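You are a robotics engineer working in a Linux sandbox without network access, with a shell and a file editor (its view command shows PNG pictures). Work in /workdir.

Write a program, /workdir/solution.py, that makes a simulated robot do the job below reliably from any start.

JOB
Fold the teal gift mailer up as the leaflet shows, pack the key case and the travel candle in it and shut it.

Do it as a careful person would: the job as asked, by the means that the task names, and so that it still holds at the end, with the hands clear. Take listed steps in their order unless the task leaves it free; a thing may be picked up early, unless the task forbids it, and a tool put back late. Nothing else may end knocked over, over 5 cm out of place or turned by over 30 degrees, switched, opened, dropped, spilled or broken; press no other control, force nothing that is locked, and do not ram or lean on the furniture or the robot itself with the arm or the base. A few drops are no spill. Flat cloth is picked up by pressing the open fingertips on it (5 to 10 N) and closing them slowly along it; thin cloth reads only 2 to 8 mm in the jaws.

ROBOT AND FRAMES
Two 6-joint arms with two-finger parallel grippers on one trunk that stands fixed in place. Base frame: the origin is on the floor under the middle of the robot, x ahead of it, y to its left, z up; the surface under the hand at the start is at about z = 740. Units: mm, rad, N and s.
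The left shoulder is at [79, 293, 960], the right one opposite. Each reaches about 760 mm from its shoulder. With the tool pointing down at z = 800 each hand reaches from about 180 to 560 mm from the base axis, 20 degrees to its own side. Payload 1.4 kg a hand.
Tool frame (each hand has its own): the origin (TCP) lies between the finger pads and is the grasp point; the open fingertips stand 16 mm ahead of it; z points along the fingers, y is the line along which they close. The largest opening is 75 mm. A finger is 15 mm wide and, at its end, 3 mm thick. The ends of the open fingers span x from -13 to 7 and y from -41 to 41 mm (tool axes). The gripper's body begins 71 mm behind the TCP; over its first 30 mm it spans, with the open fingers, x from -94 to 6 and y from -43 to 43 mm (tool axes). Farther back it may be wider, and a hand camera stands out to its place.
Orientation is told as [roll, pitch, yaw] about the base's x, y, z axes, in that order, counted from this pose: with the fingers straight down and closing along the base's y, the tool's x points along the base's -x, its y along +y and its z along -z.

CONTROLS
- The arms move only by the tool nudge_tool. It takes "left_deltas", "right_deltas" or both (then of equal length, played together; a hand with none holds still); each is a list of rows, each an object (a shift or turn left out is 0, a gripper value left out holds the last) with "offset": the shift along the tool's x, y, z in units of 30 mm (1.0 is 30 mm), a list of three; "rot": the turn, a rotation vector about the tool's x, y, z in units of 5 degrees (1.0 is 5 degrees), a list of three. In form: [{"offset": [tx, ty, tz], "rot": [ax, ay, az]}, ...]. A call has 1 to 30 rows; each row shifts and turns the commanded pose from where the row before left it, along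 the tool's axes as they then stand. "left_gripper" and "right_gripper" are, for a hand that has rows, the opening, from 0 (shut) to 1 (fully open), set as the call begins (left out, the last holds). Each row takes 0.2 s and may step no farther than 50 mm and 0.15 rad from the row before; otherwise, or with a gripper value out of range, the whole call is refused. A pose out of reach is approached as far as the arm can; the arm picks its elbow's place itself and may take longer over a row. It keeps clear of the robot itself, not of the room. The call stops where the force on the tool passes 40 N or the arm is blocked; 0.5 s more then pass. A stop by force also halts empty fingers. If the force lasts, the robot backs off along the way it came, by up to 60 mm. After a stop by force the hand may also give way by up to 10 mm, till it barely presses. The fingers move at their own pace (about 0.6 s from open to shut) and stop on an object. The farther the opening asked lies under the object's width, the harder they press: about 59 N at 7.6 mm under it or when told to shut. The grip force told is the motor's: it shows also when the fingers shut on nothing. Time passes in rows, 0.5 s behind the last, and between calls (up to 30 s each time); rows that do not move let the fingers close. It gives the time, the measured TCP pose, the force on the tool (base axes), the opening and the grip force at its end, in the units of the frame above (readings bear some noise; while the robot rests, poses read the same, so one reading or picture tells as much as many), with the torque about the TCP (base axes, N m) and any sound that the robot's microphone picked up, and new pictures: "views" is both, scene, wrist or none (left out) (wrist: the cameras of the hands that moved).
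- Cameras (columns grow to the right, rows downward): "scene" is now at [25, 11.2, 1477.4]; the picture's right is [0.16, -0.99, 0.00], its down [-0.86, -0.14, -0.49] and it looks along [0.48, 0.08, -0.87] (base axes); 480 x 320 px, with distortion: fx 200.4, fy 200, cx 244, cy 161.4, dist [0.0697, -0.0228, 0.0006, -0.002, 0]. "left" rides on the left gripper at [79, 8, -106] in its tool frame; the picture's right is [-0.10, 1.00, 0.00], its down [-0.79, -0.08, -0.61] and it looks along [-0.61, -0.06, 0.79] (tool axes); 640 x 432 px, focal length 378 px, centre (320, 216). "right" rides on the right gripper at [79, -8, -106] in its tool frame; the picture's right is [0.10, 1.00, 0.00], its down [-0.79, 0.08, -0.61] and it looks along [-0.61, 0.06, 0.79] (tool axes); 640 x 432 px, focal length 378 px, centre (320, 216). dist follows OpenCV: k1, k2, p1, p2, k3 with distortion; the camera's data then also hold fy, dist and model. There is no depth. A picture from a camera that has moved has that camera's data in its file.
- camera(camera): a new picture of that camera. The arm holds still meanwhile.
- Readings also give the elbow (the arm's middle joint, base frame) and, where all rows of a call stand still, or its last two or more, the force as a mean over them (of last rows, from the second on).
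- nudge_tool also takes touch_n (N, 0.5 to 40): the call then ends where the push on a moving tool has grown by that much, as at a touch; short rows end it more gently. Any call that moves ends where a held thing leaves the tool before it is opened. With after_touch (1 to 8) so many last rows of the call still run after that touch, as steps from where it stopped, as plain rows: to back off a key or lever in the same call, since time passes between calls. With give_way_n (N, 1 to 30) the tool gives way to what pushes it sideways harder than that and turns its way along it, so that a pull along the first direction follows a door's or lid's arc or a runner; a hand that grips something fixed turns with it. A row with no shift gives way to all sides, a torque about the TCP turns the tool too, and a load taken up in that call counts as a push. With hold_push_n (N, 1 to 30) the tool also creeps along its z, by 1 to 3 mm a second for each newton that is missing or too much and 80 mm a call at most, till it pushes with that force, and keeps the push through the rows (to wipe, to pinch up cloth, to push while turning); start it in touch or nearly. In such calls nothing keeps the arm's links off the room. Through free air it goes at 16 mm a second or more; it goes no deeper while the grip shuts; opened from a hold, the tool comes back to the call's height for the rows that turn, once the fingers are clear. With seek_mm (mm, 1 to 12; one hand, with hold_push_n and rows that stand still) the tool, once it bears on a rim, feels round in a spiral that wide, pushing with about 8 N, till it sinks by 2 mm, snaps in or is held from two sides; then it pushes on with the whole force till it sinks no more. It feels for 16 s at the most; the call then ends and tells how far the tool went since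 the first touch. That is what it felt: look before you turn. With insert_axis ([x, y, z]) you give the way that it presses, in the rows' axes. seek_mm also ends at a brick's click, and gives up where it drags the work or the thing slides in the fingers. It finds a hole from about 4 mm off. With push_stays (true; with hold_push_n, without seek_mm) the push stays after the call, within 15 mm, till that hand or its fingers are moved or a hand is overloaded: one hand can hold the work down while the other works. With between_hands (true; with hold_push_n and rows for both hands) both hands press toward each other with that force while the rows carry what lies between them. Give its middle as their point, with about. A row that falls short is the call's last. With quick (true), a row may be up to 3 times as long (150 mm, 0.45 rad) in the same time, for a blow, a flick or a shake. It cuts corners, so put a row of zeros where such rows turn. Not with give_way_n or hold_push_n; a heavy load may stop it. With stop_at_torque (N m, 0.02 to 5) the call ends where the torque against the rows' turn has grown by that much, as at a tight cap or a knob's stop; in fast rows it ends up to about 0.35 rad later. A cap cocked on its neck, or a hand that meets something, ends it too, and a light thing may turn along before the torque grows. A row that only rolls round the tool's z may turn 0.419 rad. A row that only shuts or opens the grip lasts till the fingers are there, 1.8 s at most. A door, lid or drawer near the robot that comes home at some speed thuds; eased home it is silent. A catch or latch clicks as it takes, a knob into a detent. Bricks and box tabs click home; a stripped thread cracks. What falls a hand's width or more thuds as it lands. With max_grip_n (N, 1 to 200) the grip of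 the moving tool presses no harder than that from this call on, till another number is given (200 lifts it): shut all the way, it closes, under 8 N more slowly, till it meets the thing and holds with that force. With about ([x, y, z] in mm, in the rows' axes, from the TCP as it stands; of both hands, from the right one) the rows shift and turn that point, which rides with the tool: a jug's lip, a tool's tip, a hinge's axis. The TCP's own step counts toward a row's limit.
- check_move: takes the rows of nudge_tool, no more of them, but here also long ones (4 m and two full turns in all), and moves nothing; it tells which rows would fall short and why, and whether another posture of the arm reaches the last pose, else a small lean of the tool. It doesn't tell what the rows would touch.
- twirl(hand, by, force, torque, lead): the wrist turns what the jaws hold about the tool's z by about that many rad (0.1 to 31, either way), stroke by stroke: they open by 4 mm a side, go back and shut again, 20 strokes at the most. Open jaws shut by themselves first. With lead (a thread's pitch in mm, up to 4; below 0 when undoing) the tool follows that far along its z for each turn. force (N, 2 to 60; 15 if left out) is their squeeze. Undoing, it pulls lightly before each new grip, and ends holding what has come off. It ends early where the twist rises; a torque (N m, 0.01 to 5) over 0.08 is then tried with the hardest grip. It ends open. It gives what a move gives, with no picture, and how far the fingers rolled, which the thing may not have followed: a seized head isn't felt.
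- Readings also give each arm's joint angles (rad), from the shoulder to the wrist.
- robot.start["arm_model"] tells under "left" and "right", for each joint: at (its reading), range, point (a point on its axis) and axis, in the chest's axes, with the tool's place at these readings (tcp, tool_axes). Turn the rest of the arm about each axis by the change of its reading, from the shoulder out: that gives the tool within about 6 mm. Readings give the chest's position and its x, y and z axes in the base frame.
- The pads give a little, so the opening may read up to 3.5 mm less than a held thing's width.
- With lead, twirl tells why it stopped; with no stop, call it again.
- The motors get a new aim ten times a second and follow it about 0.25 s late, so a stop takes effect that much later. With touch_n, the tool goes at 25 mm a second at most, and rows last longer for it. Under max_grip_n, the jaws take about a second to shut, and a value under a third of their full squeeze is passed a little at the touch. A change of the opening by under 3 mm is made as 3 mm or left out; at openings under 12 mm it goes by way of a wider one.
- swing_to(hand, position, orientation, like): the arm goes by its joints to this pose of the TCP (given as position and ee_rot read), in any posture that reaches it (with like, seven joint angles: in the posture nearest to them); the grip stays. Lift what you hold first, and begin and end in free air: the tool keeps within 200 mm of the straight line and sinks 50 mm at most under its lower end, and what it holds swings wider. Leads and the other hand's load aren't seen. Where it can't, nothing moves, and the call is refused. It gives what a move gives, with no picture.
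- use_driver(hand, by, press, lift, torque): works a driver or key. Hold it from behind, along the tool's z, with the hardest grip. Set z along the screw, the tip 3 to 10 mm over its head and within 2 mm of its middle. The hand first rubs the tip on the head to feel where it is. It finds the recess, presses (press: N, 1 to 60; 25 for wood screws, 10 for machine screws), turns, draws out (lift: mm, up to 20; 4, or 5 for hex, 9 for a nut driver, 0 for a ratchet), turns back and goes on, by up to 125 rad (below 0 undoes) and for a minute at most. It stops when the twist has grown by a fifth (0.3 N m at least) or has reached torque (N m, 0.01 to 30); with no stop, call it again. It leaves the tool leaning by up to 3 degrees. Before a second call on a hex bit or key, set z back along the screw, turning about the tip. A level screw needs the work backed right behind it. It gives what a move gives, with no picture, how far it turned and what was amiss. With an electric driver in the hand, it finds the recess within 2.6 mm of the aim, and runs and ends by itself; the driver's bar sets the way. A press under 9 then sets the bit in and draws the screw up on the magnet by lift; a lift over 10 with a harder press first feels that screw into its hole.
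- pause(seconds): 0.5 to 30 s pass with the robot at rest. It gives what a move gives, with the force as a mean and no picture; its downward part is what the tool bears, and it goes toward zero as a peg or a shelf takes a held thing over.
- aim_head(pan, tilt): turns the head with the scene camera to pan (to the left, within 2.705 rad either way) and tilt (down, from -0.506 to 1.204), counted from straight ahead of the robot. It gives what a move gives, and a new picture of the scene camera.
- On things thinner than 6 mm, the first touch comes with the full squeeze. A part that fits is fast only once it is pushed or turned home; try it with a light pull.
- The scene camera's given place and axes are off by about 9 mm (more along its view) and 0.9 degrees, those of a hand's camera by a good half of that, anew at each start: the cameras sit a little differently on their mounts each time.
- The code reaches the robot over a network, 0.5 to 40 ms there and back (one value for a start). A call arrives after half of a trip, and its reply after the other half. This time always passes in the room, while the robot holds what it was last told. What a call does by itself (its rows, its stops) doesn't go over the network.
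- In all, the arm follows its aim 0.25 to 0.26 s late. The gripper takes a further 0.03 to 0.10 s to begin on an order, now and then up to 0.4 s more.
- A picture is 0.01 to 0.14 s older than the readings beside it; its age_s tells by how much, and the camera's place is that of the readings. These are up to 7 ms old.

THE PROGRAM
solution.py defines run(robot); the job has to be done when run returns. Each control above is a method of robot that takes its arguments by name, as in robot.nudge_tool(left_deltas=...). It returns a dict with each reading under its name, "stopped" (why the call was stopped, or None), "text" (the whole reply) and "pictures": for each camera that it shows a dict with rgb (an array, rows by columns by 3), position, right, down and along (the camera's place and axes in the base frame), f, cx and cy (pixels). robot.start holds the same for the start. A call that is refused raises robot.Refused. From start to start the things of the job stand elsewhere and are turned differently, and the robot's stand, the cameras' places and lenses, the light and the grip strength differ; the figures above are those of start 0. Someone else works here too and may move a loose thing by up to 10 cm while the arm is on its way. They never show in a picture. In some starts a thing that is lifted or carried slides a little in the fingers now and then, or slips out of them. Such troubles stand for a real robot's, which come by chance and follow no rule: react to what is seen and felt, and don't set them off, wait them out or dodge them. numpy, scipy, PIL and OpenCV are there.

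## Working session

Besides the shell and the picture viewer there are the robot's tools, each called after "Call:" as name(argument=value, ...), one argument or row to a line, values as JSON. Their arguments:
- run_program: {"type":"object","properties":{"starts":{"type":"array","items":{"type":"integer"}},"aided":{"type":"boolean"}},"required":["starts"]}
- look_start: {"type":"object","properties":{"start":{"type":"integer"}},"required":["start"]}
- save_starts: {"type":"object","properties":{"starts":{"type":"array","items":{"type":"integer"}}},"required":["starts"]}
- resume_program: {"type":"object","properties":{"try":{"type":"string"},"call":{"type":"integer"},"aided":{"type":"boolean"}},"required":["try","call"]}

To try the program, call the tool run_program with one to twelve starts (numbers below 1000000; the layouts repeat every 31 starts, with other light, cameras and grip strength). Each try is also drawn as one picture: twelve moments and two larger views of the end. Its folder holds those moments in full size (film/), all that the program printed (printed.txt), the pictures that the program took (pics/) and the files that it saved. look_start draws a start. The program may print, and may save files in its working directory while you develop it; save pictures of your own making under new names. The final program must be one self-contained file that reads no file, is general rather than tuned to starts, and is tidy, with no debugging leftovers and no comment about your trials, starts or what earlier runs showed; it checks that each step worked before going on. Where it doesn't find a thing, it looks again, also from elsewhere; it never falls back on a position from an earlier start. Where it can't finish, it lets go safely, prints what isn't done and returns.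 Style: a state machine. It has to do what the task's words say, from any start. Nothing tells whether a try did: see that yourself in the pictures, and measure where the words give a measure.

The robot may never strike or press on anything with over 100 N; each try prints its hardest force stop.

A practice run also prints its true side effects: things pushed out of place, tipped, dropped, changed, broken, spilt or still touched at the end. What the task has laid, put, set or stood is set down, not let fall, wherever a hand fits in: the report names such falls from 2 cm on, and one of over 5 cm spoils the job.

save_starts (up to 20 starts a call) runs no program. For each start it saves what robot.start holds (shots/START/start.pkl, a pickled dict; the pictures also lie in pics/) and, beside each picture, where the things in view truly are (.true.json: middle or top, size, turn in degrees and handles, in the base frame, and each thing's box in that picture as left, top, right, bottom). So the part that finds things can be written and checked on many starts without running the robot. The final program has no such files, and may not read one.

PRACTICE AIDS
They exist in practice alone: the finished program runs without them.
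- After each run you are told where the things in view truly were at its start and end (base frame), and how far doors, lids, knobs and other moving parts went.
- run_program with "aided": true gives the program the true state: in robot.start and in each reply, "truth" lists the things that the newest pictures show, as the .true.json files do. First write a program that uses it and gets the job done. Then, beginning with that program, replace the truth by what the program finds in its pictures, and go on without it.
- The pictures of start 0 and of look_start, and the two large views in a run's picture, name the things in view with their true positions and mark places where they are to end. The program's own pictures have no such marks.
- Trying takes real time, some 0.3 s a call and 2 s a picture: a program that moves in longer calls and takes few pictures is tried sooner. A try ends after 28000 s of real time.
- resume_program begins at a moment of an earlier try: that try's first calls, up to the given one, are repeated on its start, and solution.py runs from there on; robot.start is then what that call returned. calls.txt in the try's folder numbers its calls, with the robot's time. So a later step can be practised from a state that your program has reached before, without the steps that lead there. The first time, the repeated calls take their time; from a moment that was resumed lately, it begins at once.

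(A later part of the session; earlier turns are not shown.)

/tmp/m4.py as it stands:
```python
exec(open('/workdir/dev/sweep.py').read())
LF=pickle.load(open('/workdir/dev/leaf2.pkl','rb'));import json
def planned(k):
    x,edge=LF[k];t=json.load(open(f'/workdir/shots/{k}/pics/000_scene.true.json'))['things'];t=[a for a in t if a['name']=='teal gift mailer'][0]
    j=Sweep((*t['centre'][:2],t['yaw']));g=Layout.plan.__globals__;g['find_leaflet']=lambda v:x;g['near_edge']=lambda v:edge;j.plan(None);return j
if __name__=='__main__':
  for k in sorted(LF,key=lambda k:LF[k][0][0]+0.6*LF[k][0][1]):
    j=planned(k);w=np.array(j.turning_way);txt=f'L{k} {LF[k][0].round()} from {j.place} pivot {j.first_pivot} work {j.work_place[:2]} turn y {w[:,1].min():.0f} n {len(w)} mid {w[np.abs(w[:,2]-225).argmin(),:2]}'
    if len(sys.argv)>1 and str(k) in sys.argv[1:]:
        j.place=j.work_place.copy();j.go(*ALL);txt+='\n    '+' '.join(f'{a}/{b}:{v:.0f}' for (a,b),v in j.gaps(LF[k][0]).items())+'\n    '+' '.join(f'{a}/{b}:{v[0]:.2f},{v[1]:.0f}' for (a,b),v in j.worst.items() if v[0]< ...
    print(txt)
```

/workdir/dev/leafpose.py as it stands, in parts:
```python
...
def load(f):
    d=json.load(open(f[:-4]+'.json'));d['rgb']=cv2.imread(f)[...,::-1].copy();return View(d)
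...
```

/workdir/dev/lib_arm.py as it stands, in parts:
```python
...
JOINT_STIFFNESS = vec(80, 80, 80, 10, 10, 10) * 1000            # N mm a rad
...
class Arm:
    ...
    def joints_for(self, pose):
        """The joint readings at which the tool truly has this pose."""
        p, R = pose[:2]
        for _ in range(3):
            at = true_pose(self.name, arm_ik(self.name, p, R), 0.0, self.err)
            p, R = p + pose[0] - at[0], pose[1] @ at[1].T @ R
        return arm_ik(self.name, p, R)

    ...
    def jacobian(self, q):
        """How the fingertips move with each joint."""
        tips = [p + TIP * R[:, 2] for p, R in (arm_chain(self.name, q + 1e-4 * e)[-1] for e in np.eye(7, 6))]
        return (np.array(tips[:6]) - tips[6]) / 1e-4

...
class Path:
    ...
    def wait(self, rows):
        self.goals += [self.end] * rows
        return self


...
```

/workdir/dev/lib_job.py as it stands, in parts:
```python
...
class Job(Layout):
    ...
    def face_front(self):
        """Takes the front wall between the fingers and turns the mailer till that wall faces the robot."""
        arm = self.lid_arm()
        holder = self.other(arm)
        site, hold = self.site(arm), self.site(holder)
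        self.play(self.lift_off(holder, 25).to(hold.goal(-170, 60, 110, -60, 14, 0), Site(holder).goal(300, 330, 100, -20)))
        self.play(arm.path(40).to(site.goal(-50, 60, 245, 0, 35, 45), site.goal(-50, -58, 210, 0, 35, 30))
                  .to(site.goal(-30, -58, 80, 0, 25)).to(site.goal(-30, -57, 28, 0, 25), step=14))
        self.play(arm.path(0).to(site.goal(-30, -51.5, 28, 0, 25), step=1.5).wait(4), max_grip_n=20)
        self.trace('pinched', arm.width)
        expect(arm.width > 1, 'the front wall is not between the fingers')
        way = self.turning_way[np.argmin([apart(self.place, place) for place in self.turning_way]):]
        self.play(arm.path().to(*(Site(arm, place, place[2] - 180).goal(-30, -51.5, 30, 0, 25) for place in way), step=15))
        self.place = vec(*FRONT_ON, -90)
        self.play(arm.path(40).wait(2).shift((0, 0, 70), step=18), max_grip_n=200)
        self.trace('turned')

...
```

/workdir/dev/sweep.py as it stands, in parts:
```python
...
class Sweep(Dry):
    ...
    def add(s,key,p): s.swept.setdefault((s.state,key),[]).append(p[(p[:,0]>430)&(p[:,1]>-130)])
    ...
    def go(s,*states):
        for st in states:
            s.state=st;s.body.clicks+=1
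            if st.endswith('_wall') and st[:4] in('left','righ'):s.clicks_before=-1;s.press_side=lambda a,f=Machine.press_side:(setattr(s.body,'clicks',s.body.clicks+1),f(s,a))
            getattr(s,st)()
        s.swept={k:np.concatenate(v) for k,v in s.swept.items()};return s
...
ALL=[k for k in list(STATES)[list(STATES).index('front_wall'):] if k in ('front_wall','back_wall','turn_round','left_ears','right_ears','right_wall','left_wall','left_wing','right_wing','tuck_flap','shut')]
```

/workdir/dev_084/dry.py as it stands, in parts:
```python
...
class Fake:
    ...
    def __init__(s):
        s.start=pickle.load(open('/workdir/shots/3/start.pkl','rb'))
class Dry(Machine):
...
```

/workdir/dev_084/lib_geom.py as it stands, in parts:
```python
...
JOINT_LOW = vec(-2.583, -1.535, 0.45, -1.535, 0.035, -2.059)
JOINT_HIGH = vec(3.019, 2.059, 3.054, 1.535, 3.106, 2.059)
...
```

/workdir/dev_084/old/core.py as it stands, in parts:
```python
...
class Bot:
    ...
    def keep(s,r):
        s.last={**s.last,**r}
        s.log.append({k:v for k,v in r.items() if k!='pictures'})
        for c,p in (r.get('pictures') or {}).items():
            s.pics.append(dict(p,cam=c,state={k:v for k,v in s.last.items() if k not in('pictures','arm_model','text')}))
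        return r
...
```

```bash
cd /workdir; cat > /tmp/r1.py <<'E'
__name__='x'
exec(open('/tmp/m4.py').read())
E=pickle.load(open('/workdir/dev/errs.pkl','rb'));print(type(E),len(E)); 
it=list(E.items())[:2] if isinstance(E,dict) else E[:2]
print(it)
E
python3 /tmp/r1.py; ls runs | tail -15; grep -n "FAIL\|attempt" runs/087_start{66,58,72}/trace.txt
```

```text
<class 'tuple'> 2
(['076_start0', '076_start1', '076_start11', '076_start14', '076_start19', '076_start20', '076_start21', '076_start22', '076_start3', '076_start5', '076_start7', '076_start8', '078_start12', '078_start2', '078_start23', '078_start24', '078_start25', '078_start26', '078_start27', '078_start28', '078_start29', '078_start30', '078_start4', '078_start9', '083_start35', '083_start36', '083_start37', '083_start38', '083_start41', '083_start44', '083_start46', '083_start47', '083_start48', '083_start49', '083_start54', '083_start60', '085_start102', '085_start103', '085_start109', '085_start110', '087_start32', '087_start39', '087_start45', '087_start50', '087_start51', '087_start58', '087_start61', '087_start66', '087_start68', '087_start72', '087_start79', '087_start91'], {'left': [array([-0.8,  0.6, -0.1,  4.3, -2.2, -8.3,  0.1, -0.4,  0.8, -1.5, -1.2, -0. ,  5.4, -0.5, -1.5,  0.3, -0.5, -1.4, -0.5,  0.9,  0. , -0. ,  0.1]), array([-0.2,  0.1,  0.1,  1.1,  1.2,  8.1,  0.5, -0.6,  0.9, -1.6, -0.6, -0.1,  3.6,  1.1, -0.8,  0.1, -0.6, -1.5,  0.1,  0.6,  0.2, -0.1, -0. ]), array([-0.3, -0.2, -0.2,  2.3,  0.5,  1.2,  0.3, -0.2,  0.8, -1.5, -0.1,  0.1,  5.9, -0.5, -4.3,  0.6, -0.6, -1.2, -0.3,  0.1,  0.1, -0.1,  0. ]), array([-0.7, -0.6,  0.2,  1.9, -1.6, -1. ,  0.4,  0. ,  0.8, -2. , -0.3,  0.1,  4.7,  2.6, -4.7,  0.3, -0.5, -1.7, -0.4,  0. ,  0.1, -0. ,  0.1]), array([  0.1,  -0.5,  -0.1,  -3.3,  -1.3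,   1.6,   0.5,  -0.4,   0.9,  -1.9,  -1.2,  -0. , -11.9,   1.3,  -1.1,   0.5,  -0.5,  -1.7,   0.1,   0.9,   0.2,  -0.1,  -0. ]), array([-0.7, -0.3, -0.1, -1.8,  0.2,  1.5,  0.4, -0.3,  0.9, -1.5, -0.4, -0.1, -1.9,  0.4, -0. ,  0.2, -0.3, -1.7,  0. ,  0.5,  0.1, -0. , -0. ]), array([-0.5, -0.1, -0.1, -1.8, -1.3,  1.3,  0.5, -0.3,  1. , -1.9, -0.2, -0.1, -1.2, -1.5,  0.3,  0.1, -0.5, -2.1, -0. ,  0.9,  0.1,  0.1, -0. ]), array([-0.2, -0.2,  0.1,  1.2,  1.2,  0.8,  0.3,  0.1,  0.9, -1. ,  0.4,  0. ,  0.6, -2.8, -1.3,  0.3, -0.5, -1.1, -0.4, -0.1, -0.1, -0.1,  0. ]), array([-0.3, -0.2,  0.1,  1.3,  0.9,  1.4,  0.4, -0.3,  1. , -1.6, -0.8, -0.1,  6.1, -2.4, -1.8,  0.6, -0.5, -1. , -0. , -0.3,  0.2, -0. , -0. ]), array([-0.8, -0. , -0.1,  0.7, -1. , -1.5,  0.3, -0.5,  0.9, -1.5, -0.5, -0. ,  3.3,  0.8, -1. ,  0.5, -0.3, -1.8, -0.3,  1. ,  0.1,  0.1,  0. ]), array([-0.5, -0.2,  0.4,  3.7, -1.6, -0. ,  0.3,  0.1,  0.8, -1.5, -0.9, -0. , 11.3, -1. , -3.4,  0.7, -0.6, -1.4, -0.7, -0.5,  0.2, -0.1,  0.1]), array([-0.2,  0.1, -0.2,  0.7,  1.3, -1.8,  0.4, -0.2,  0.9, -1.1, -0.8, -0. , -3.1, -3. , -0.6,  0.1, -0.4, -1.4, -0.1,  0.4,  0.1, -0.1,  0. ]), array([-0. , -0.6, -0.1, -1.3, -1.8, -1.5,  0.5, -0.4,  0.9, -1.3, -0.5, -0.1, -8.5, -3. , -1.1,  0.4, -0.2, -1.6, -0.2,  0.7,  0.1, -0. ,  0. ]), array([ 0.4, -0.4, -0.5,  1.8,  0.6, -4. ,  0.4, -0.1,  1.1, -1.6, -0.7,  0.1, -0.1, -4. , -4. ,  0.5, -0.5, -1.4, -0.1,  0.7,  0.4, -0. ,  0. ]), array([ 0.2, -0.3,  0.3,  4. ,  1.4, -2.2,  0.2,  0.1,  1.2, -1.7, -0.8,  0.2,  8.3, -4.3, -4.4,  0.4, -0.7, -1.1, -0.3,  0.2,  0.3, -0.1,  0. ]), array([-0.2, -0.6,  0.6, -1.4,  0. , -1.9,  0.4, -0.2,  1. , -1.1, -1.2, -0.1, -5.5,  0.8, -1.2,  0.4, -0.5, -1.4, -0. ,  0.4,  0.1, -0. ,  0. ]), array([-0.5, -0.3,  0.5,  2.3,  0.5, -2.9,  0.4,  0. ,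  0.9, -1.8, -0.7,  0. ,  7.9,  0.2, -4. ,  0.4, -0.8, -1.5, -0.3, -0.3,  0.1, -0.1,  0. ]), array([ 0.1, -0.8,  0. ,  0.9,  0.1,  1.7,  0.2,  0.1,  0.9, -1.4, -0.5,  0.1, -1.6, -2.5, -4.7,  0.5, -0.3, -1.7, -0.1,  0.2,  0.3, -0. , -0. ]), array([-1. , -0.4,  0.2,  5.6, -1.9, -1.9,  0.4, -0.3,  0.9, -2.5, -0.2,  0. , 17.8, -0.5, -4. ,  0.2, -0.1, -1.3, -0.5, -0.1,  0. , -0.1,  0.1]), array([ 0.4, -0.3, -0.1, -3.7,  1.3,  0.1,  0.5, -0.4,  0.8, -2. , -1.5, -0.2, -9. ,  0.2,  0.9,  0.2, -0.3, -1.4, -0.1, -0.1,  0.3, -0.2,  0. ]), array([-0.8,  0.2, -0.3,  0.8, -2.1,  0.8,  0.4, -0.5,  0.7, -1.2,  0.5, -0. , -0.2,  3.2, -2.2,  0.5, -0.7, -1.3, -0.3,  0.2,  0. , -0. ,  0. ]), array([-0.1,  0.2, -0.3,  1.8,  0.8, -1.4,  0.4, -0. ,  1. , -2.1, -1.4,  0. , -2.7, -3.4, -3. ,  0.4, -0.7, -1.1,  0.5, -0.2,  0.2,  0.2, -0. ]), array([-0.6, -0.7, -0.3,  4.2, -0.4,  2. ,  0.8, -0.3,  0.7, -1.1, -0.7,  0.1, 11.5, -5.1, -3.9,  0.7, -0.3, -2.2, -0. ,  2.1,  0.4, -0.1, -0. ]), array([-0.7, -0.7,  0.3, -0.8,  0.2, -2.3,  0.6, -0.3,  0.9, -0.7, -0.2,  0.1,  0.1,  0.4, -2.4,  0.4, -0.5, -1.9, -0.4,  0.7,  0.1,  0.1,  0.1]), array([-0.7,  0.1, -0.3,  4.3, -0.4,  1.7,  0.4, -0.5,  0.7, -1.4,  0.1,  0.1, 16.3, -2.8, -3.1,  0.5, -0.4, -2.1, -0.3,  1.6,  0.3,  0. ,  0. ]), array([-0.6, -0.3,  0. ,  0.7, -0.8, -1.2,  0.4, -0.4,  0.9, -1.1, -0.5,  0.1,  6.5, -0.3, -2.6,  0.4, -0.5, -2.3, -0.6,  1.2,  0.2,  0. ,  0.1]), array([-0.8, -0.8,  0.4,  0.8, -0.7, -2.6,  0.4, -0.1,  0.9, -1. , -0.6,  0. ,  3.4, -0.3, -3.3,  0.4, -0.4, -2.1, -0.2,  0.8,  0.2, -0.1,  0. ]), array([-0.5,  0.2, -0.2,  3.8, -1.7, -0.5,  0.4,  0. ,  0.8, -1.5, -0.9, -0. ,  5.5, -2.6, -3. ,  0.4, -0.4, -1.1, -0.5, -0.7, -0. ,  0. ,  0.1]), array([-0.4, -0.2, -0. ,  4. ,  0.8, -1.1,  0.4, -0.2,  0.8, -1.3, -0.6,  0. ,  8.7, -3.6,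 -2.2,  0.4, -0.3, -1.9, -0. ,  1.5, -0. , -0. ,  0. ]), array([-0.3, -0.7,  0.3,  0.8, -0.7, -3.5,  0.2,  0. ,  0.8, -1.9, -0.4,  0. ,  0.6, -1.9, -2.8,  0.6, -0.4, -2. , -0.4,  1.1,  0.3,  0.1,  0.1]), array([ 0.5, -0.1,  0.3, -3. ,  0.5,  1.3,  0.5, -0.1,  0.9, -0.8, -0.9, -0. , -5.1,  0.5, -2.2,  0.1, -1.2, -2.1, -0.3,  1.1,  0.2, -0.1,  0. ]), array([-0.1, -0.5,  0.3,  0.4, -0.9,  1.5,  0.4, -0.1,  0.8, -1.6, -1.2,  0. ,  1.2,  1.3, -2.9,  0.3, -0.6, -1.8, -0.1,  0.6,  0.1,  0. ,  0. ]), array([ 0.2, -0.8,  0.2,  0.7,  2.2, -0.3,  0.4, -0.2,  0.9, -1.7, -1.3,  0.1, -4. , -5.3, -4.2,  0.4, -0.5, -1.6,  0.1,  0.2,  0.2, -0.1, -0. ]), array([ 0.3, -0.6,  0. ,  0.9,  2.2, -2.1,  0.5,  0.1,  1.1, -2.1, -1.3,  0. , -3.8, -4.9, -2.9,  0.1, -0.5, -1.8,  0.1,  0.7,  0.1,  0.1,  0. ]), array([-0.1, -0.8,  0.8,  3.9,  1.2, -2.4,  0.4, -0.1,  1.2, -2.6, -0.8,  0.1,  5.2, -2.8, -4.1,  0.5, -0.6, -2. , -0.8,  0.8,  0.3, -0. ,  0.1]), array([-0.4,  0.2, -0.6,  0.7, -1.9,  0.9,  0.5, -0.3,  0.9, -0.8, -0.8,  0. ,  5.4, -1.1, -1.3,  0.4, -0.5, -1.5, -0.2,  1.2,  0. , -0.1,  0. ]), array([-0.6, -0.7,  0.1, -0.8,  0.2, -2.5,  0.6, -0.1,  0.9, -1.2, -0. ,  0.1,  2.2, -0.8, -2.1,  0.3, -0.5, -1.6, -0.3,  0.7,  0.3,  0.1,  0. ]), array([-0.8,  0.3,  0. ,  3.7,  0.9, -1.2,  0.3, -0.5,  0.8, -1.4, -0.5,  0. ,  4.9,  0.6, -0.5,  0.3, -0.3, -1.8, -0.1,  2. ,  0.1,  0.2,  0. ]), array([-0.1, -0.6,  0.1,  0.5, -1.1,  1.3,  0.4,  0.2,  1. , -1.8, -0.8,  0.1,  1.6, -0.3, -4.1,  0.4, -0.7, -1.6, -0.2,  0.6,  0.1, -0.1,  0. ]), array([ 0.6, -0.7,  0. ,  0.6,  2.2, -0.4,  0.3, -0.2,  0.9, -1.8, -0.6,  0. ,  0.7, -5.2, -3.4,  0.4, -0.4, -1.4,  0.1,  0.5,  0.1,  0.1, -0. ]), array([-0.1, -0.3,  0. ,  0.9,  1.3,  8.3,  0.4, -0. ,  0.9, -1.8, -0.7, -0.1,  1.9, -0.9, -1.2,  0.3, -0.5, -1.5,  0.3,  0.7,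  0.2,  0.1, -0.1]), array([-0.2, -0. , -0.1,  0.6,  1.3, -1.9,  0.4, -0. ,  0.9, -2. , -1.3, -0.1, -1.2, -3. , -0.1,  0.2, -0.4, -1.3, -0. , -0.1,  0.1,  0.1,  0. ]), array([-0.9, -0.1,  0.1,  1.8, -1.7, -1.1,  0.2, -0.1,  0.7, -1.1,  0.1,  0.1,  0.9,  1.4, -3.4,  0.3, -0.5, -1.3, -0.3,  0. ,  0.2,  0. ,  0. ]), array([-0.1, -0.4, -0.3, -3. , -1.4,  1.5,  0.4, -0.3,  0.8, -2.1, -1.3, -0. , -8.2,  3.5, -2. ,  0.5, -0.5, -1.4,  0. ,  0.1,  0.3, -0. , -0. ]), array([-0.5, -0.1, -0.3, -1.6,  0.2,  1.3,  0.3, -0.4,  0.9, -1.5, -0.8, -0.1,  0.4, -1.5, -0.5,  0.3, -0.3, -2. ,  0.4,  0.8,  0.3,  0.1, -0. ]), array([-0.9, -0.4, -0. ,  5.7, -1.7, -1.8,  0.3,  0.3,  1. , -1.2, -1. ,  0.2, 14.9,  0.6, -5.3,  0.1, -0.1, -1.3, -0.2,  0.3,  0.1, -0.2,  0. ]), array([-0.2, -0. , -0.1,  1.7,  1. , -1.2,  0.4, -0.1,  1. , -1.7, -1.7,  0. , -3.5, -2.3, -3.2,  0.3, -0.7, -1.5,  0.5,  0.6,  0.1,  0.1, -0. ]), array([-0.9, -0.3, -0.7,  4.6, -0.3,  1.7,  0.6, -0.4,  0.4, -1.3, -1.3,  0.2, 17.3, -2.1, -6.4,  0.4, -0.3, -1.7, -0. ,  0.9,  0.1,  0. , -0. ]), array([-1.2, -0.5,  0.3,  0.6, -0.8, -2.7,  0.5, -0.3,  1. , -1.8, -1.1,  0. ,  3.9,  1.2, -2.3,  0.3, -0.5, -1.9,  0. ,  0.9,  0. ,  0. ,  0. ]), array([-0.4,  0.1, -0.3,  4.1,  0.7, -1.5,  0.5, -0.2,  1. , -2.7, -0.6,  0.1, 11.9, -2. , -1.9,  0.3, -0.6, -1.8,  0. ,  1.8,  0. ,  0.1,  0. ]), array([ 0.6, -1. ,  0.2,  0.9,  1.9, -0.6,  0.2, -0.3,  0.7, -1. , -1.1,  0.1,  1.7, -5.8, -5.1,  0.7, -0.4, -1.8,  0.3,  1.1,  0.1,  0.3, -0. ]), array([-0.6,  0.5, -0.5,  0.6, -1.9,  0.7,  0.2, -0.6,  0.8, -0.9, -1. , -0. , -2. ,  0.9, -0.7,  0.5, -0.4, -1.5, -0. ,  0.8,  0.1, -0.1, -0. ])], 'right': [array([ 0.3, -0.7,  1. ,  1.6,  0.9,  6.4,  0.5, -0.2,  0.7, -1.5, -0.4,  0. , -0.5, -0.2, -1.4, -0. , -0.3, -1.6,  0. ,  0.2,  0.1,  0.1,  0. ]), array([-0.2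,  0.1, -0. , -0.3, -0.5,  0.1,  0.6,  0.1,  0.8, -0.6, -0.3, -0. ,  1.1,  1. , -2.1, -0.2, -1. , -1.3, -0.1,  0.2, -0. , -0.1,  0. ]), array([ 0.3, -0.6,  0.3, -2.2, -0.5,  3.8,  0.5, -0.2,  0.5, -0.4, -0.6,  0.1, -6.8, -0.3, -1.4, -0.4, -0.4, -0.7,  0.1, -0.5,  0.2, -0.1,  0. ]), array([ 0.4, -0.4,  0.3, -0.5, -0.3,  1.6,  0.6,  0.2,  0.7,  0. ,  0.7,  0.1, -2. ,  0.5, -2.7, -0. , -0.8, -1.9, -0. ,  0.8,  0.1,  0. ,  0. ]), array([-0.7, -0.8,  0.8,  3.8, -1.5, -0.3,  0.4, -0.1,  0.6, -0.9, -0.1,  0.1, 16. , -1.2, -4.1, -0.3, -0.2, -1.2,  0.1,  0.4, -0.1, -0.1, -0. ]), array([-0.6, -1.5,  0.7, -3.8, -2.2,  0.6,  0.5, -0.2,  0.4, -0.7,  0.1,  0. , -2.9,  2.5, -1. , -0.4,  0.3, -1.1,  0.5, -0.9,  0. ,  0.1, -0. ]), array([-0.2, -1. ,  0.4,  0.4,  1.5, -5.3,  0.7,  0. ,  0.7, -1.1, -0.6,  0.1,  7.9,  5.7, -4.8, -0.1, -0.7, -1.7, -0.6, -0.1,  0. ,  0.2,  0. ]), array([ 0.4, -1. ,  1. , -3. ,  0.5, -2. ,  0.4, -0.4,  0.7, -1.1, -0.8,  0.1, -8. ,  3.5, -2.8, -0.3, -0.4, -1.2,  0.6, -0.6, -0.1, -0.1, -0.1]), array([ 0.3, -0.5,  0.9, -1.3,  1.1, -2.1,  0.4, -0.4,  0.5, -0.6, -0.1,  0.1,  0.2,  5.3, -1.7, -0.1, -0.7, -1.3,  0. , -0.1, -0.1,  0.1, -0. ]), array([  0.4,  -0.6,   0.8,  -4.5,   0.7,   3.3,   0.6,  -0.1,   0.9,  -1.3,  -0.8,  -0. , -10.2,   1.6,  -1.4,  -0.3,  -0.9,  -1.8,   0.2,   0.1,   0.2,   0. ,   0. ]), array([ 0. , -0.2,  1.1, -0.4, -0.8, -1. ,  0.3, -0.5,  0.6, -0.5,  0.7,  0.1, -3.9, -0.5, -3.1, -0.2, -1.1, -1.5,  0.1, -0.1, -0.3,  0.1, -0. ]), array([-0.8, -0.3,  0. ,  2.3, -2.7, -0.5,  0.6, -0.3,  0.8, -0.4, -0.6,  0. ,  7.3,  1.8, -2.7, -0.5, -0.3, -0.8,  0.2,  0.1,  0.1, -0. , -0. ]), array([-1. , -1. ,  0.3,  3.3, -0.2, -1. ,  0.4,  0.1,  0.6, -0.6,  0.6,  0.2,  5.5,  0.3, -4.2, -0.1, -0. , -0.8,  0.1, -0.6,  0.2,  0. , -0. ]), array([-0.6, -0.1,  0.3,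  1.8, -1.3, -1.5,  0.6, -0.1,  0.7, -0.6,  0.9, -0. ,  0.4,  0.7, -3.2,  0. , -0.9, -1.3,  0. , -0.6,  0.1, -0. , -0. ]), array([ 0.1, -0.3,  0.8,  0.8,  0.1, -1.6,  0.4, -0.7,  0.7, -1.1,  0.7,  0. , -3.1,  2.9, -2.2, -0.1, -0.6, -1.3,  0.5, -0.8, -0.1, -0.1, -0.1]), array([ 0. , -0.1,  1.1,  0.7, -0.6,  1.7,  0.5, -0.3,  0.6, -1. ,  0.8, -0. ,  5.4,  2.1, -1.5,  0. , -1.1, -1.4,  0.3,  0.1, -0. ,  0. , -0. ]), array([ 0. , -0.2,  0.5, -0.7, -2. ,  1.7,  0.5,  0.1,  0.7, -0.4,  0.5,  0.1,  1.4,  1.6, -2.2, -0.1, -1.1, -1.4, -0. ,  0.5,  0.1,  0. ,  0. ]), array([-0.3, -1.1,  0.9,  0.1, -1.7, -3.3,  0.4, -0.2,  0.5, -0.9,  0.2,  0.1, -1.5, -0.7, -4.4, -0.4, -0.5, -1. , -0.4, -0.6, -0.1, -0. ,  0. ]), array([-0. , -0.3,  0.4, -0.4, -1.1,  0.2,  0.4, -0.5,  0.6, -0.9,  0.4, -0. , -3.2, -1.4, -1.3, -0.1, -0.5, -1.3,  0.2, -0.2,  0. , -0.1, -0. ]), array([-0.7, -0.4,  1.1,  1.6, -1.6, -2.4,  0.3, -0.6,  0.6, -1. ,  0.4,  0.1, 12.6,  3. , -2.8, -0.2, -0.9, -1.5,  0.1,  1.3, -0.1, -0. , -0. ]), array([-0.1, -0.6,  0.4, -1.3, -0.8, -0.2,  0.6, -0.2,  0.5, -1.2, -0.4,  0.1, -2.4,  1.3, -1.4, -0.2, -0.4, -1.4,  0.1, -0.1, -0.2,  0.2, -0. ]), array([-0.1, -0.3, -0.2,  4.2,  0.2, -0.5,  0.4, -0. ,  0.8, -1.4,  0.4,  0.2,  5.1,  2.8, -6. ,  0.1, -0.7, -1.2, -0.1,  1.1, -0.1,  0. ,  0. ]), array([  0.4,  -1.4,   1.6,  -6.8,   1.4,  -3. ,   0.5,   0. ,   0.3,  -0.8,  -1.5,   0.1, -20.8,   1.5,  -0.5,  -0.3,  -0.5,  -0.7,   0. ,  -1.2,   0. ,  -0. ,  -0. ]), array([-0.1, -1.2,  0.7, -3.4, -1.6, -3. ,  0.6, -0.3,  0.6, -1.6, -0.7,  0. , -0.7,  4.8,  0.1, -0.1, -0. , -1.5,  0.4,  0.1, -0.1, -0. , -0.1]), array([  0.6,  -1.3,   1.3,  -7.1,   1.4,  -2.7,   0.7,  -0. ,   0.3,  -1.1,  -1.9,   0.1, -16.9,   1.9,   0.1,  -0.3,  -0.5,  -1.3,  -0. ,  -0. ,  -0. ,   0.2,  -0. ]), array([ 0.5, -0.9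,  1.1, -4.4,  0.6,  3.1,  0.4, -0.1,  0.6, -0.8, -0.4, -0. , -6.5, -0.4, -2.1, -0.4, -0.7, -1.4,  0.4, -0.4, -0.1, -0.1, -0. ]), array([ 0.1, -1.3, -0.2, -1.9, -2.3,  1.1,  0.6,  0.1,  0.8, -0.4,  0.2,  0.2, -3.1, -0.9, -4.1, -0.2, -0.3, -1.5,  0.4,  0.9, -0.2, -0. , -0. ]), array([ -0.6,  -0.2,   1.1,  -0.5,  -0.8,  -1.1,   0.4,  -0.4,   0.6,  -0.9,   0.7,   0. , -11.6,  -0.3,  -2.8,  -0.1,  -1.1,  -1.6,   0.1,  -0.3,  -0.1,   0.1,  -0. ]), array([-0. , -0.9,  0.5, -0.5, -0.2, -1.3,  0.7, -0.3,  0.8, -1.1, -0.7,  0.1, -4.7,  0.5, -2.3, -0.2, -0.4, -1.5,  0.1,  0.1,  0.1, -0. , -0. ]), array([ 0.1, -0.5,  0.9,  0.4,  0.2,  1.2,  0.3, -0.4,  0.7, -0.6,  0.6,  0. ,  1.7,  2.7, -2.7, -0.3, -0.6, -1.1,  0.3, -0.5,  0. ,  0.1, -0. ]), array([ 0. , -0.3,  0.2,  1. ,  1.4,  1.5,  0.3, -0.6,  0.7, -1.3, -0.5,  0. ,  6.8,  1.8, -2.5, -0.2, -0.3, -1.7,  0.3, -0.1,  0.1, -0. , -0. ]), array([-0.1, -0.3,  0.5,  1.4, -0. ,  0.8,  0.4,  0. ,  0.7, -0.5,  0.4,  0.2,  4.2,  0.7, -3.4, -0.1, -0.8, -1.3,  0.2, -0.2,  0. , -0.1, -0. ]), array([ 0.4, -0.1,  0.5,  1.8,  1.3, -3.3,  0.5, -0.1,  0.7, -1. ,  0.9,  0. ,  5.2,  6.6, -1.8, -0.1, -0.9, -1. ,  0.4,  0.5,  0.1,  0. , -0.1]), array([ 0.4, -0.8,  0.8,  3. ,  1.9,  0.7,  0.6,  0. ,  0.9, -2.1,  0. , -0. ,  8.2,  5.4, -1.5,  0. , -0.4, -1.4,  0.2,  0.4,  0.1,  0.1, -0. ]), array([ 0.4, -0.4,  0.7,  0.6,  0.2, -1.4,  0.5, -0.4,  0.8, -0.9, -0.2,  0. , -3.2,  4.5,  0.1, -0.1, -0.4, -1.1,  0.6,  0.1,  0.3, -0. , -0.1]), array([-0.6, -0.3,  0.5, -1.5, -0.8, -0.1,  0.5, -0.4,  0.4, -1. , -0.1,  0. , -1.5, -3.7, -0.5, -0.2, -0.5, -1.8,  0.4, -0.8,  0.1,  0. , -0. ]), array([ 0. , -1.5,  0.8, -3.4, -1.5, -2.8,  0.6, -0.2,  0.9, -1.3, -0.9,  0. ,  1.3,  3.6, -0.4, -0.1,  0. , -2. ,  0.2,  0.9,  0. ,  0.1, -0. ]), array([ 0.8, -1. , -0. , -0.2,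 -0.1, -1.4,  0.8,  0.3,  0.9, -0.8, -1. ,  0.1, -2.6,  1.5, -3.8, -0.1, -0.5, -1.6, -0.7,  0.5,  0. , -0.1,  0.1]), array([-0. , -0.3,  0.6,  1.2,  0. ,  1.1,  0.3,  0. ,  0.6, -0.2,  0.8,  0.1,  3.3, -1.5, -2.8, -0.2, -0.8, -1.1, -0.1, -0.2, -0.2, -0.2,  0. ]), array([ 0.1, -0.1,  0.7,  1.8,  1.3, -3.1,  0.4, -0.3,  0.8, -0.8,  1.4,  0. ,  5.9,  5.6, -2.7, -0.2, -0.9, -0.8,  0.6, -0.4,  0. , -0.1, -0.1]), array([-0.3,  0. ,  0.1, -0.2, -0.5,  0.1,  0.6, -0.1,  0.9, -1.1, -0.6,  0. , -1.7, -0.3, -1.9, -0.2, -0.9, -1. , -0.1,  0.4,  0.1, -0. ,  0. ]), array([-0.8, -0.1,  0.2,  2. , -2.7, -0.5,  0.5, -0.1,  0.8, -1.1, -0. ,  0. ,  7.3,  3.2, -1.3, -0.4, -0.4, -1.2, -0.1,  0.3, -0. ,  0.1,  0. ]), array([ 0.3, -0.6,  0.3, -0.7, -0.3,  1.1,  0.7,  0.1,  0.8, -1. , -0.3,  0.1, -1.9,  1. , -0.7, -0. , -0.4, -1.7, -0. , -0.4,  0.2,  0.2,  0. ]), array([-0.4, -0.9,  0.8,  4. , -1.5, -0.1,  0.3, -0.3,  0.6, -0.8,  0.3,  0.2, 21.7,  0.8, -4.8, -0.3, -0.2, -1.2,  0.3,  0.6,  0. , -0.1, -0. ]), array([-0.7, -1.1,  0.2, -3.7, -2.1,  0.8,  0.5, -0.1,  0.8, -0.7, -0.7,  0.1, -3.4, -0. , -0.8, -0.3,  0.2, -0.7,  0.2, -0.2,  0.1, -0. , -0. ]), array([ 0.1, -0.6,  0.2, -0.4, -0.9,  0.2,  0.5, -0.1,  0.7, -0.2,  0.2, -0.1, -5.7, -1.3, -2.5, -0.1, -0.4, -1.4,  0.1,  0.3, -0.1, -0.2, -0. ]), array([ 0.1, -0.5, -0.3,  4.5,  0.2, -0.3,  0.5, -0. ,  0.6, -0.8,  0.5,  0.3,  6.2,  3.2, -6.2, -0. , -0.5, -0.9, -0. ,  0.9,  0.2,  0.1,  0. ]), array([  0.8,  -1.3,   1.6,  -7. ,   1.6,  -2.6,   0.5,  -0.2,   0.6,  -1.1,  -1.8,   0.2, -13.9,   3.8,  -0.4,  -0.2,  -0.6,  -1.6,  -0.3,  -0. ,   0.2,   0.1,   0. ]), array([ 0.3, -0.8, -0.3, -1.9, -2.5,  1.2,  0.4,  0. ,  0.6, -0.7,  0. ,  0.2, -0.2,  1.1, -4.3, -0.3, -0.4, -1.2,  0.1, -0.1,  0.1, -0.1, -0. ]), array([-0. , -0.9,  0.6, -0.6, -0.1, -1.3,  0.7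, -0.2,  0.9, -1.2, -0.8,  0.1, -0.8,  2.4, -1.5, -0.1, -0.4, -1.5,  0.2,  0.2,  0. , -0.1, -0. ]), array([ 0. , -0.1,  0.5,  2. ,  1.2, -3. ,  0.2, -0.1,  0.8, -2.2,  0.5,  0.1,  6.8,  4.6, -3.5, -0.2, -0.9, -1.2, -0. , -0. ,  0.3,  0.1, -0. ]), array([-0.2, -0.6,  0.4, -1.3, -0.8,  0. ,  0.6, -0.5,  0.6, -1. , -0.4,  0.1, -5.6, -1.8, -2.1, -0.2, -0.4, -1.6,  0.4, -0.4,  0. , -0.1, -0. ])]})
085_start109
085_start110
086_start109
087_start32
087_start39
087_start45
087_start50
087_start51
087_start58
087_start61
087_start66
087_start68
087_start72
087_start79
087_start91
runs/087_start66/trace.txt:183:FAIL 359 the left hand does not reach [502. -18. 893.]
runs/087_start66/trace.txt:192:FAIL 376 the left hand does not reach [504. -19. 893.]
runs/087_start66/trace.txt:217:FAIL 421 the left hand does not reach [359.  37. 821.]
runs/087_start66/trace.txt:218:attempt 424 the right hand does not reach [477. -49. 841.]
runs/087_start66/trace.txt:219:attempt 427 stopped in row 14 (right hand): the arm was blocked; the commanded pose is now the measured one
runs/087_start66/trace.txt:233:FAIL 443 the left hand does not reach [327.  49. 828.]
runs/087_start66/trace.txt:234:attempt 444 the left hand does not reach [298.  93. 877.]
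runs/087_start66/trace.txt:244:FAIL 464 the mailer is not to be made out
runs/087_start66/trace.txt:254:FAIL 480 the mailer is not to be made out
runs/087_start58/trace.txt:24:FAIL 54 stopped in row 21 (left hand): the force on the tool passed its limit at 40 N (the readings are from after the stop); the commanded pose is now the measured one
runs/087_start58/trace.txt:137:FAIL 259 the travel candle is no longer there
runs/087_start58/trace.txt:181:FAIL 355 the left hand does not reach [502. -20. 893.]
runs/087_start58/trace.txt:190:FAIL 372 the left hand does not reach [505. -24. 893.]
runs/087_start58/trace.txt:215:FAIL 417 the left hand does not reach [364.  34. 821.]
runs/087_start58/trace.txt:229:FAIL 439 the left hand does not reach [345.  44. 826.]
runs/087_start58/trace.txt:243:FAIL 461 the left hand does not reach [339.  87. 827.]
runs/087_start58/trace.txt:244:attempt 462 the left hand does not reach [305. 129. 873.]
runs/087_start58/trace.txt:258:FAIL 484 the left hand does not reach [344.  99. 826.]
runs/087_start58/trace.txt:259:attempt 485 the left hand does not reach [314. 143. 871.]
runs/087_start72/trace.txt:173:FAIL 339 the left hand does not reach [501. -19. 893.]
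runs/087_start72/trace.txt:198:FAIL 384 the left hand does not reach [359.  36. 821.]
runs/087_start72/trace.txt:212:FAIL 406 the left hand does not reach [342.  42. 826.]
runs/087_start72/trace.txt:213:attempt 407 the left hand does not reach [307.  84. 871.]
```

```bash
cd /workdir; cat > /tmp/r1.py <<'E'
__name__='x'
exec(open('/tmp/m4.py').read())
N,E=pickle.load(open('/workdir/dev/errs.pkl','rb'))
am=pickle.load(open('/workdir/shots/3/start.pkl','rb'))['arm_model']
for jn in (am['left']['joints'] if 'joints' in am['left'] else []):print(jn['range'])
by={}
for i,n in enumerate(N):by[int(n.split('start')[1])%31]=i
class M(Sweep):
    def trace(s,label,*m): s.label=label
    def fake_play(s,*paths,**o):
        for p in paths:
            a=p.arm;p.wait(max(0,1-len(p.goals)))
            if p.grip is not None:a.width=max(p.grip,4.5*('max_grip_n' in o))
            for g in p.goals:
                q=a.joints_for(g);qs=q+(a.jacobian(q)@g[2]/JOINT_STIFFNESS if g[2].any() else 0)
                for kind,x in (('q',q),('s',qs)):
                    m=np.minimum(x-JOINT_LOW,JOINT_HIGH-x);key=(s.state,s.label,a.name[0],int(m.argmin())+1,kind)
                    if m.min()<0.06:s.worst[key]=min(s.worst.get(key,9),m.min())
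            a.goal=p.end;a.q=a.q_goal=a.joints_for(p.end)
        s.add('box',np.zeros((1,3)))
def one(k):
    j=planned(k);j.__class__=M;j.label='';j.place=j.work_place.copy()
    for a in j.arms:a.err=E[a.name][by[k]]
    j.go(*ALL);return j.worst
from multiprocessing import Pool
import os
ks=sorted(by);R=[one(k) for k in ks]
keys=sorted({k for r in R for k in r},key=lambda k:ALL.index(k[0]))
for key in keys:print(key,' '.join(f'L{k}:{r[key]:.2f}' for k,r in zip(ks,R) if key in r))
E
time python3 /tmp/r1.py; nproc
```

```text
2Traceback (most recent call last):
  File "/tmp/r1.py", line 29, in <module>
    for key in keys:print(key,' '.join(f'L{k}:{r[key]:.2f}' for k,r in zip(ks,R) if key in r))
                              ~~~~~~~~^^^^^^^^^^^^^^^^^^^^^^^^^^^^^^^^^^^^^^^^^^^^^^^^^^^^^^^
  File "/tmp/r1.py", line 29, in <genexpr>
    for key in keys:print(key,' '.join(f'L{k}:{r[key]:.2f}' for k,r in zip(ks,R) if key in r))
                                              ^^^^^^^^^^^^
TypeError: unsupported format string passed to list.__format__

real	1m26.885s
user	1m26.151s
sys	0m0.143s
```

```bash
cd /workdir; sed -i "s/j.__class__=M;/j.__class__=M;j.play=j.body.play=j.fake_play;/" /tmp/r1.py; time python3 /tmp/r1.py; python3 -c "
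import pickle
am=pickle.load(open('/workdir/shots/3/start.pkl','rb'))['arm_model'];print(str(am['left'])[:1500])"
```

```text
('left_wall', 'pressed', 'r', 4, 's') L4:0.06
('left_wall', 'pressed', 'r', 4, 'q') L4:0.06
('tuck_flap', 'tuck over', 'l', 4, 'q') L0:0.05 L4:0.01 L7:0.05 L10:0.03 L23:0.03 L27:0.00
('tuck_flap', 'tuck over', 'l', 4, 's') L0:0.05 L4:0.01 L7:0.05 L10:0.03 L23:0.03 L27:0.00
('shut', 'beak', 'l', 4, 'q') L0:0.02 L3:0.06 L4:0.00 L7:0.04 L10:0.01 L23:0.03 L27:-0.01
('shut', 'beak', 'l', 4, 's') L27:0.05
('shut', 'pressed', 'r', 4, 'q') L4:0.06
('shut', 'pressed', 'r', 4, 's') L4:0.06
{'at': [0.5695, 0.32673, 0.0, 1.5495, 1.26048, 1.57656, 0.56898], 'range': [[-2.58309, 3.01942], [-1.53589, 2.05949], [0.0, 0.0], [0.03491, 3.05433], [-1.53589, 1.53589], [0.03491, 3.10669], [-2.05949, 2.05949]], 'point': [[60.0, 300.0, -40.9], [76.8, 289.2, 0.0], [76.8, 289.2, 0.0], [148.2, 243.5, 250.0], [360.2, 107.8, 233.6], [393.8, 86.3, 159.8], [360.7, 107.7, 124.3]], 'axis': [[0.0, 0.0, -1.0], [0.5392, 0.8422, 0.0], [0.0, 0.0, 0.0], [0.5392, 0.8422, 0.0], [0.5392, 0.8422, 0.0], [0.8422, -0.5392, 0.005], [-0.0073, -0.0022, 1.0]], 'slides': [False, False, False, False, False, False, False], 'tcp': [317.7, 108.0, -7.0], 'tool_axes': [[-1.0, 0.0005, -0.0073], [0.0005, 1.0, 0.0022], [0.0073, 0.0022, -1.0]]}
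real	0m36.395s
user	0m36.564s
sys	0m0.028s
```

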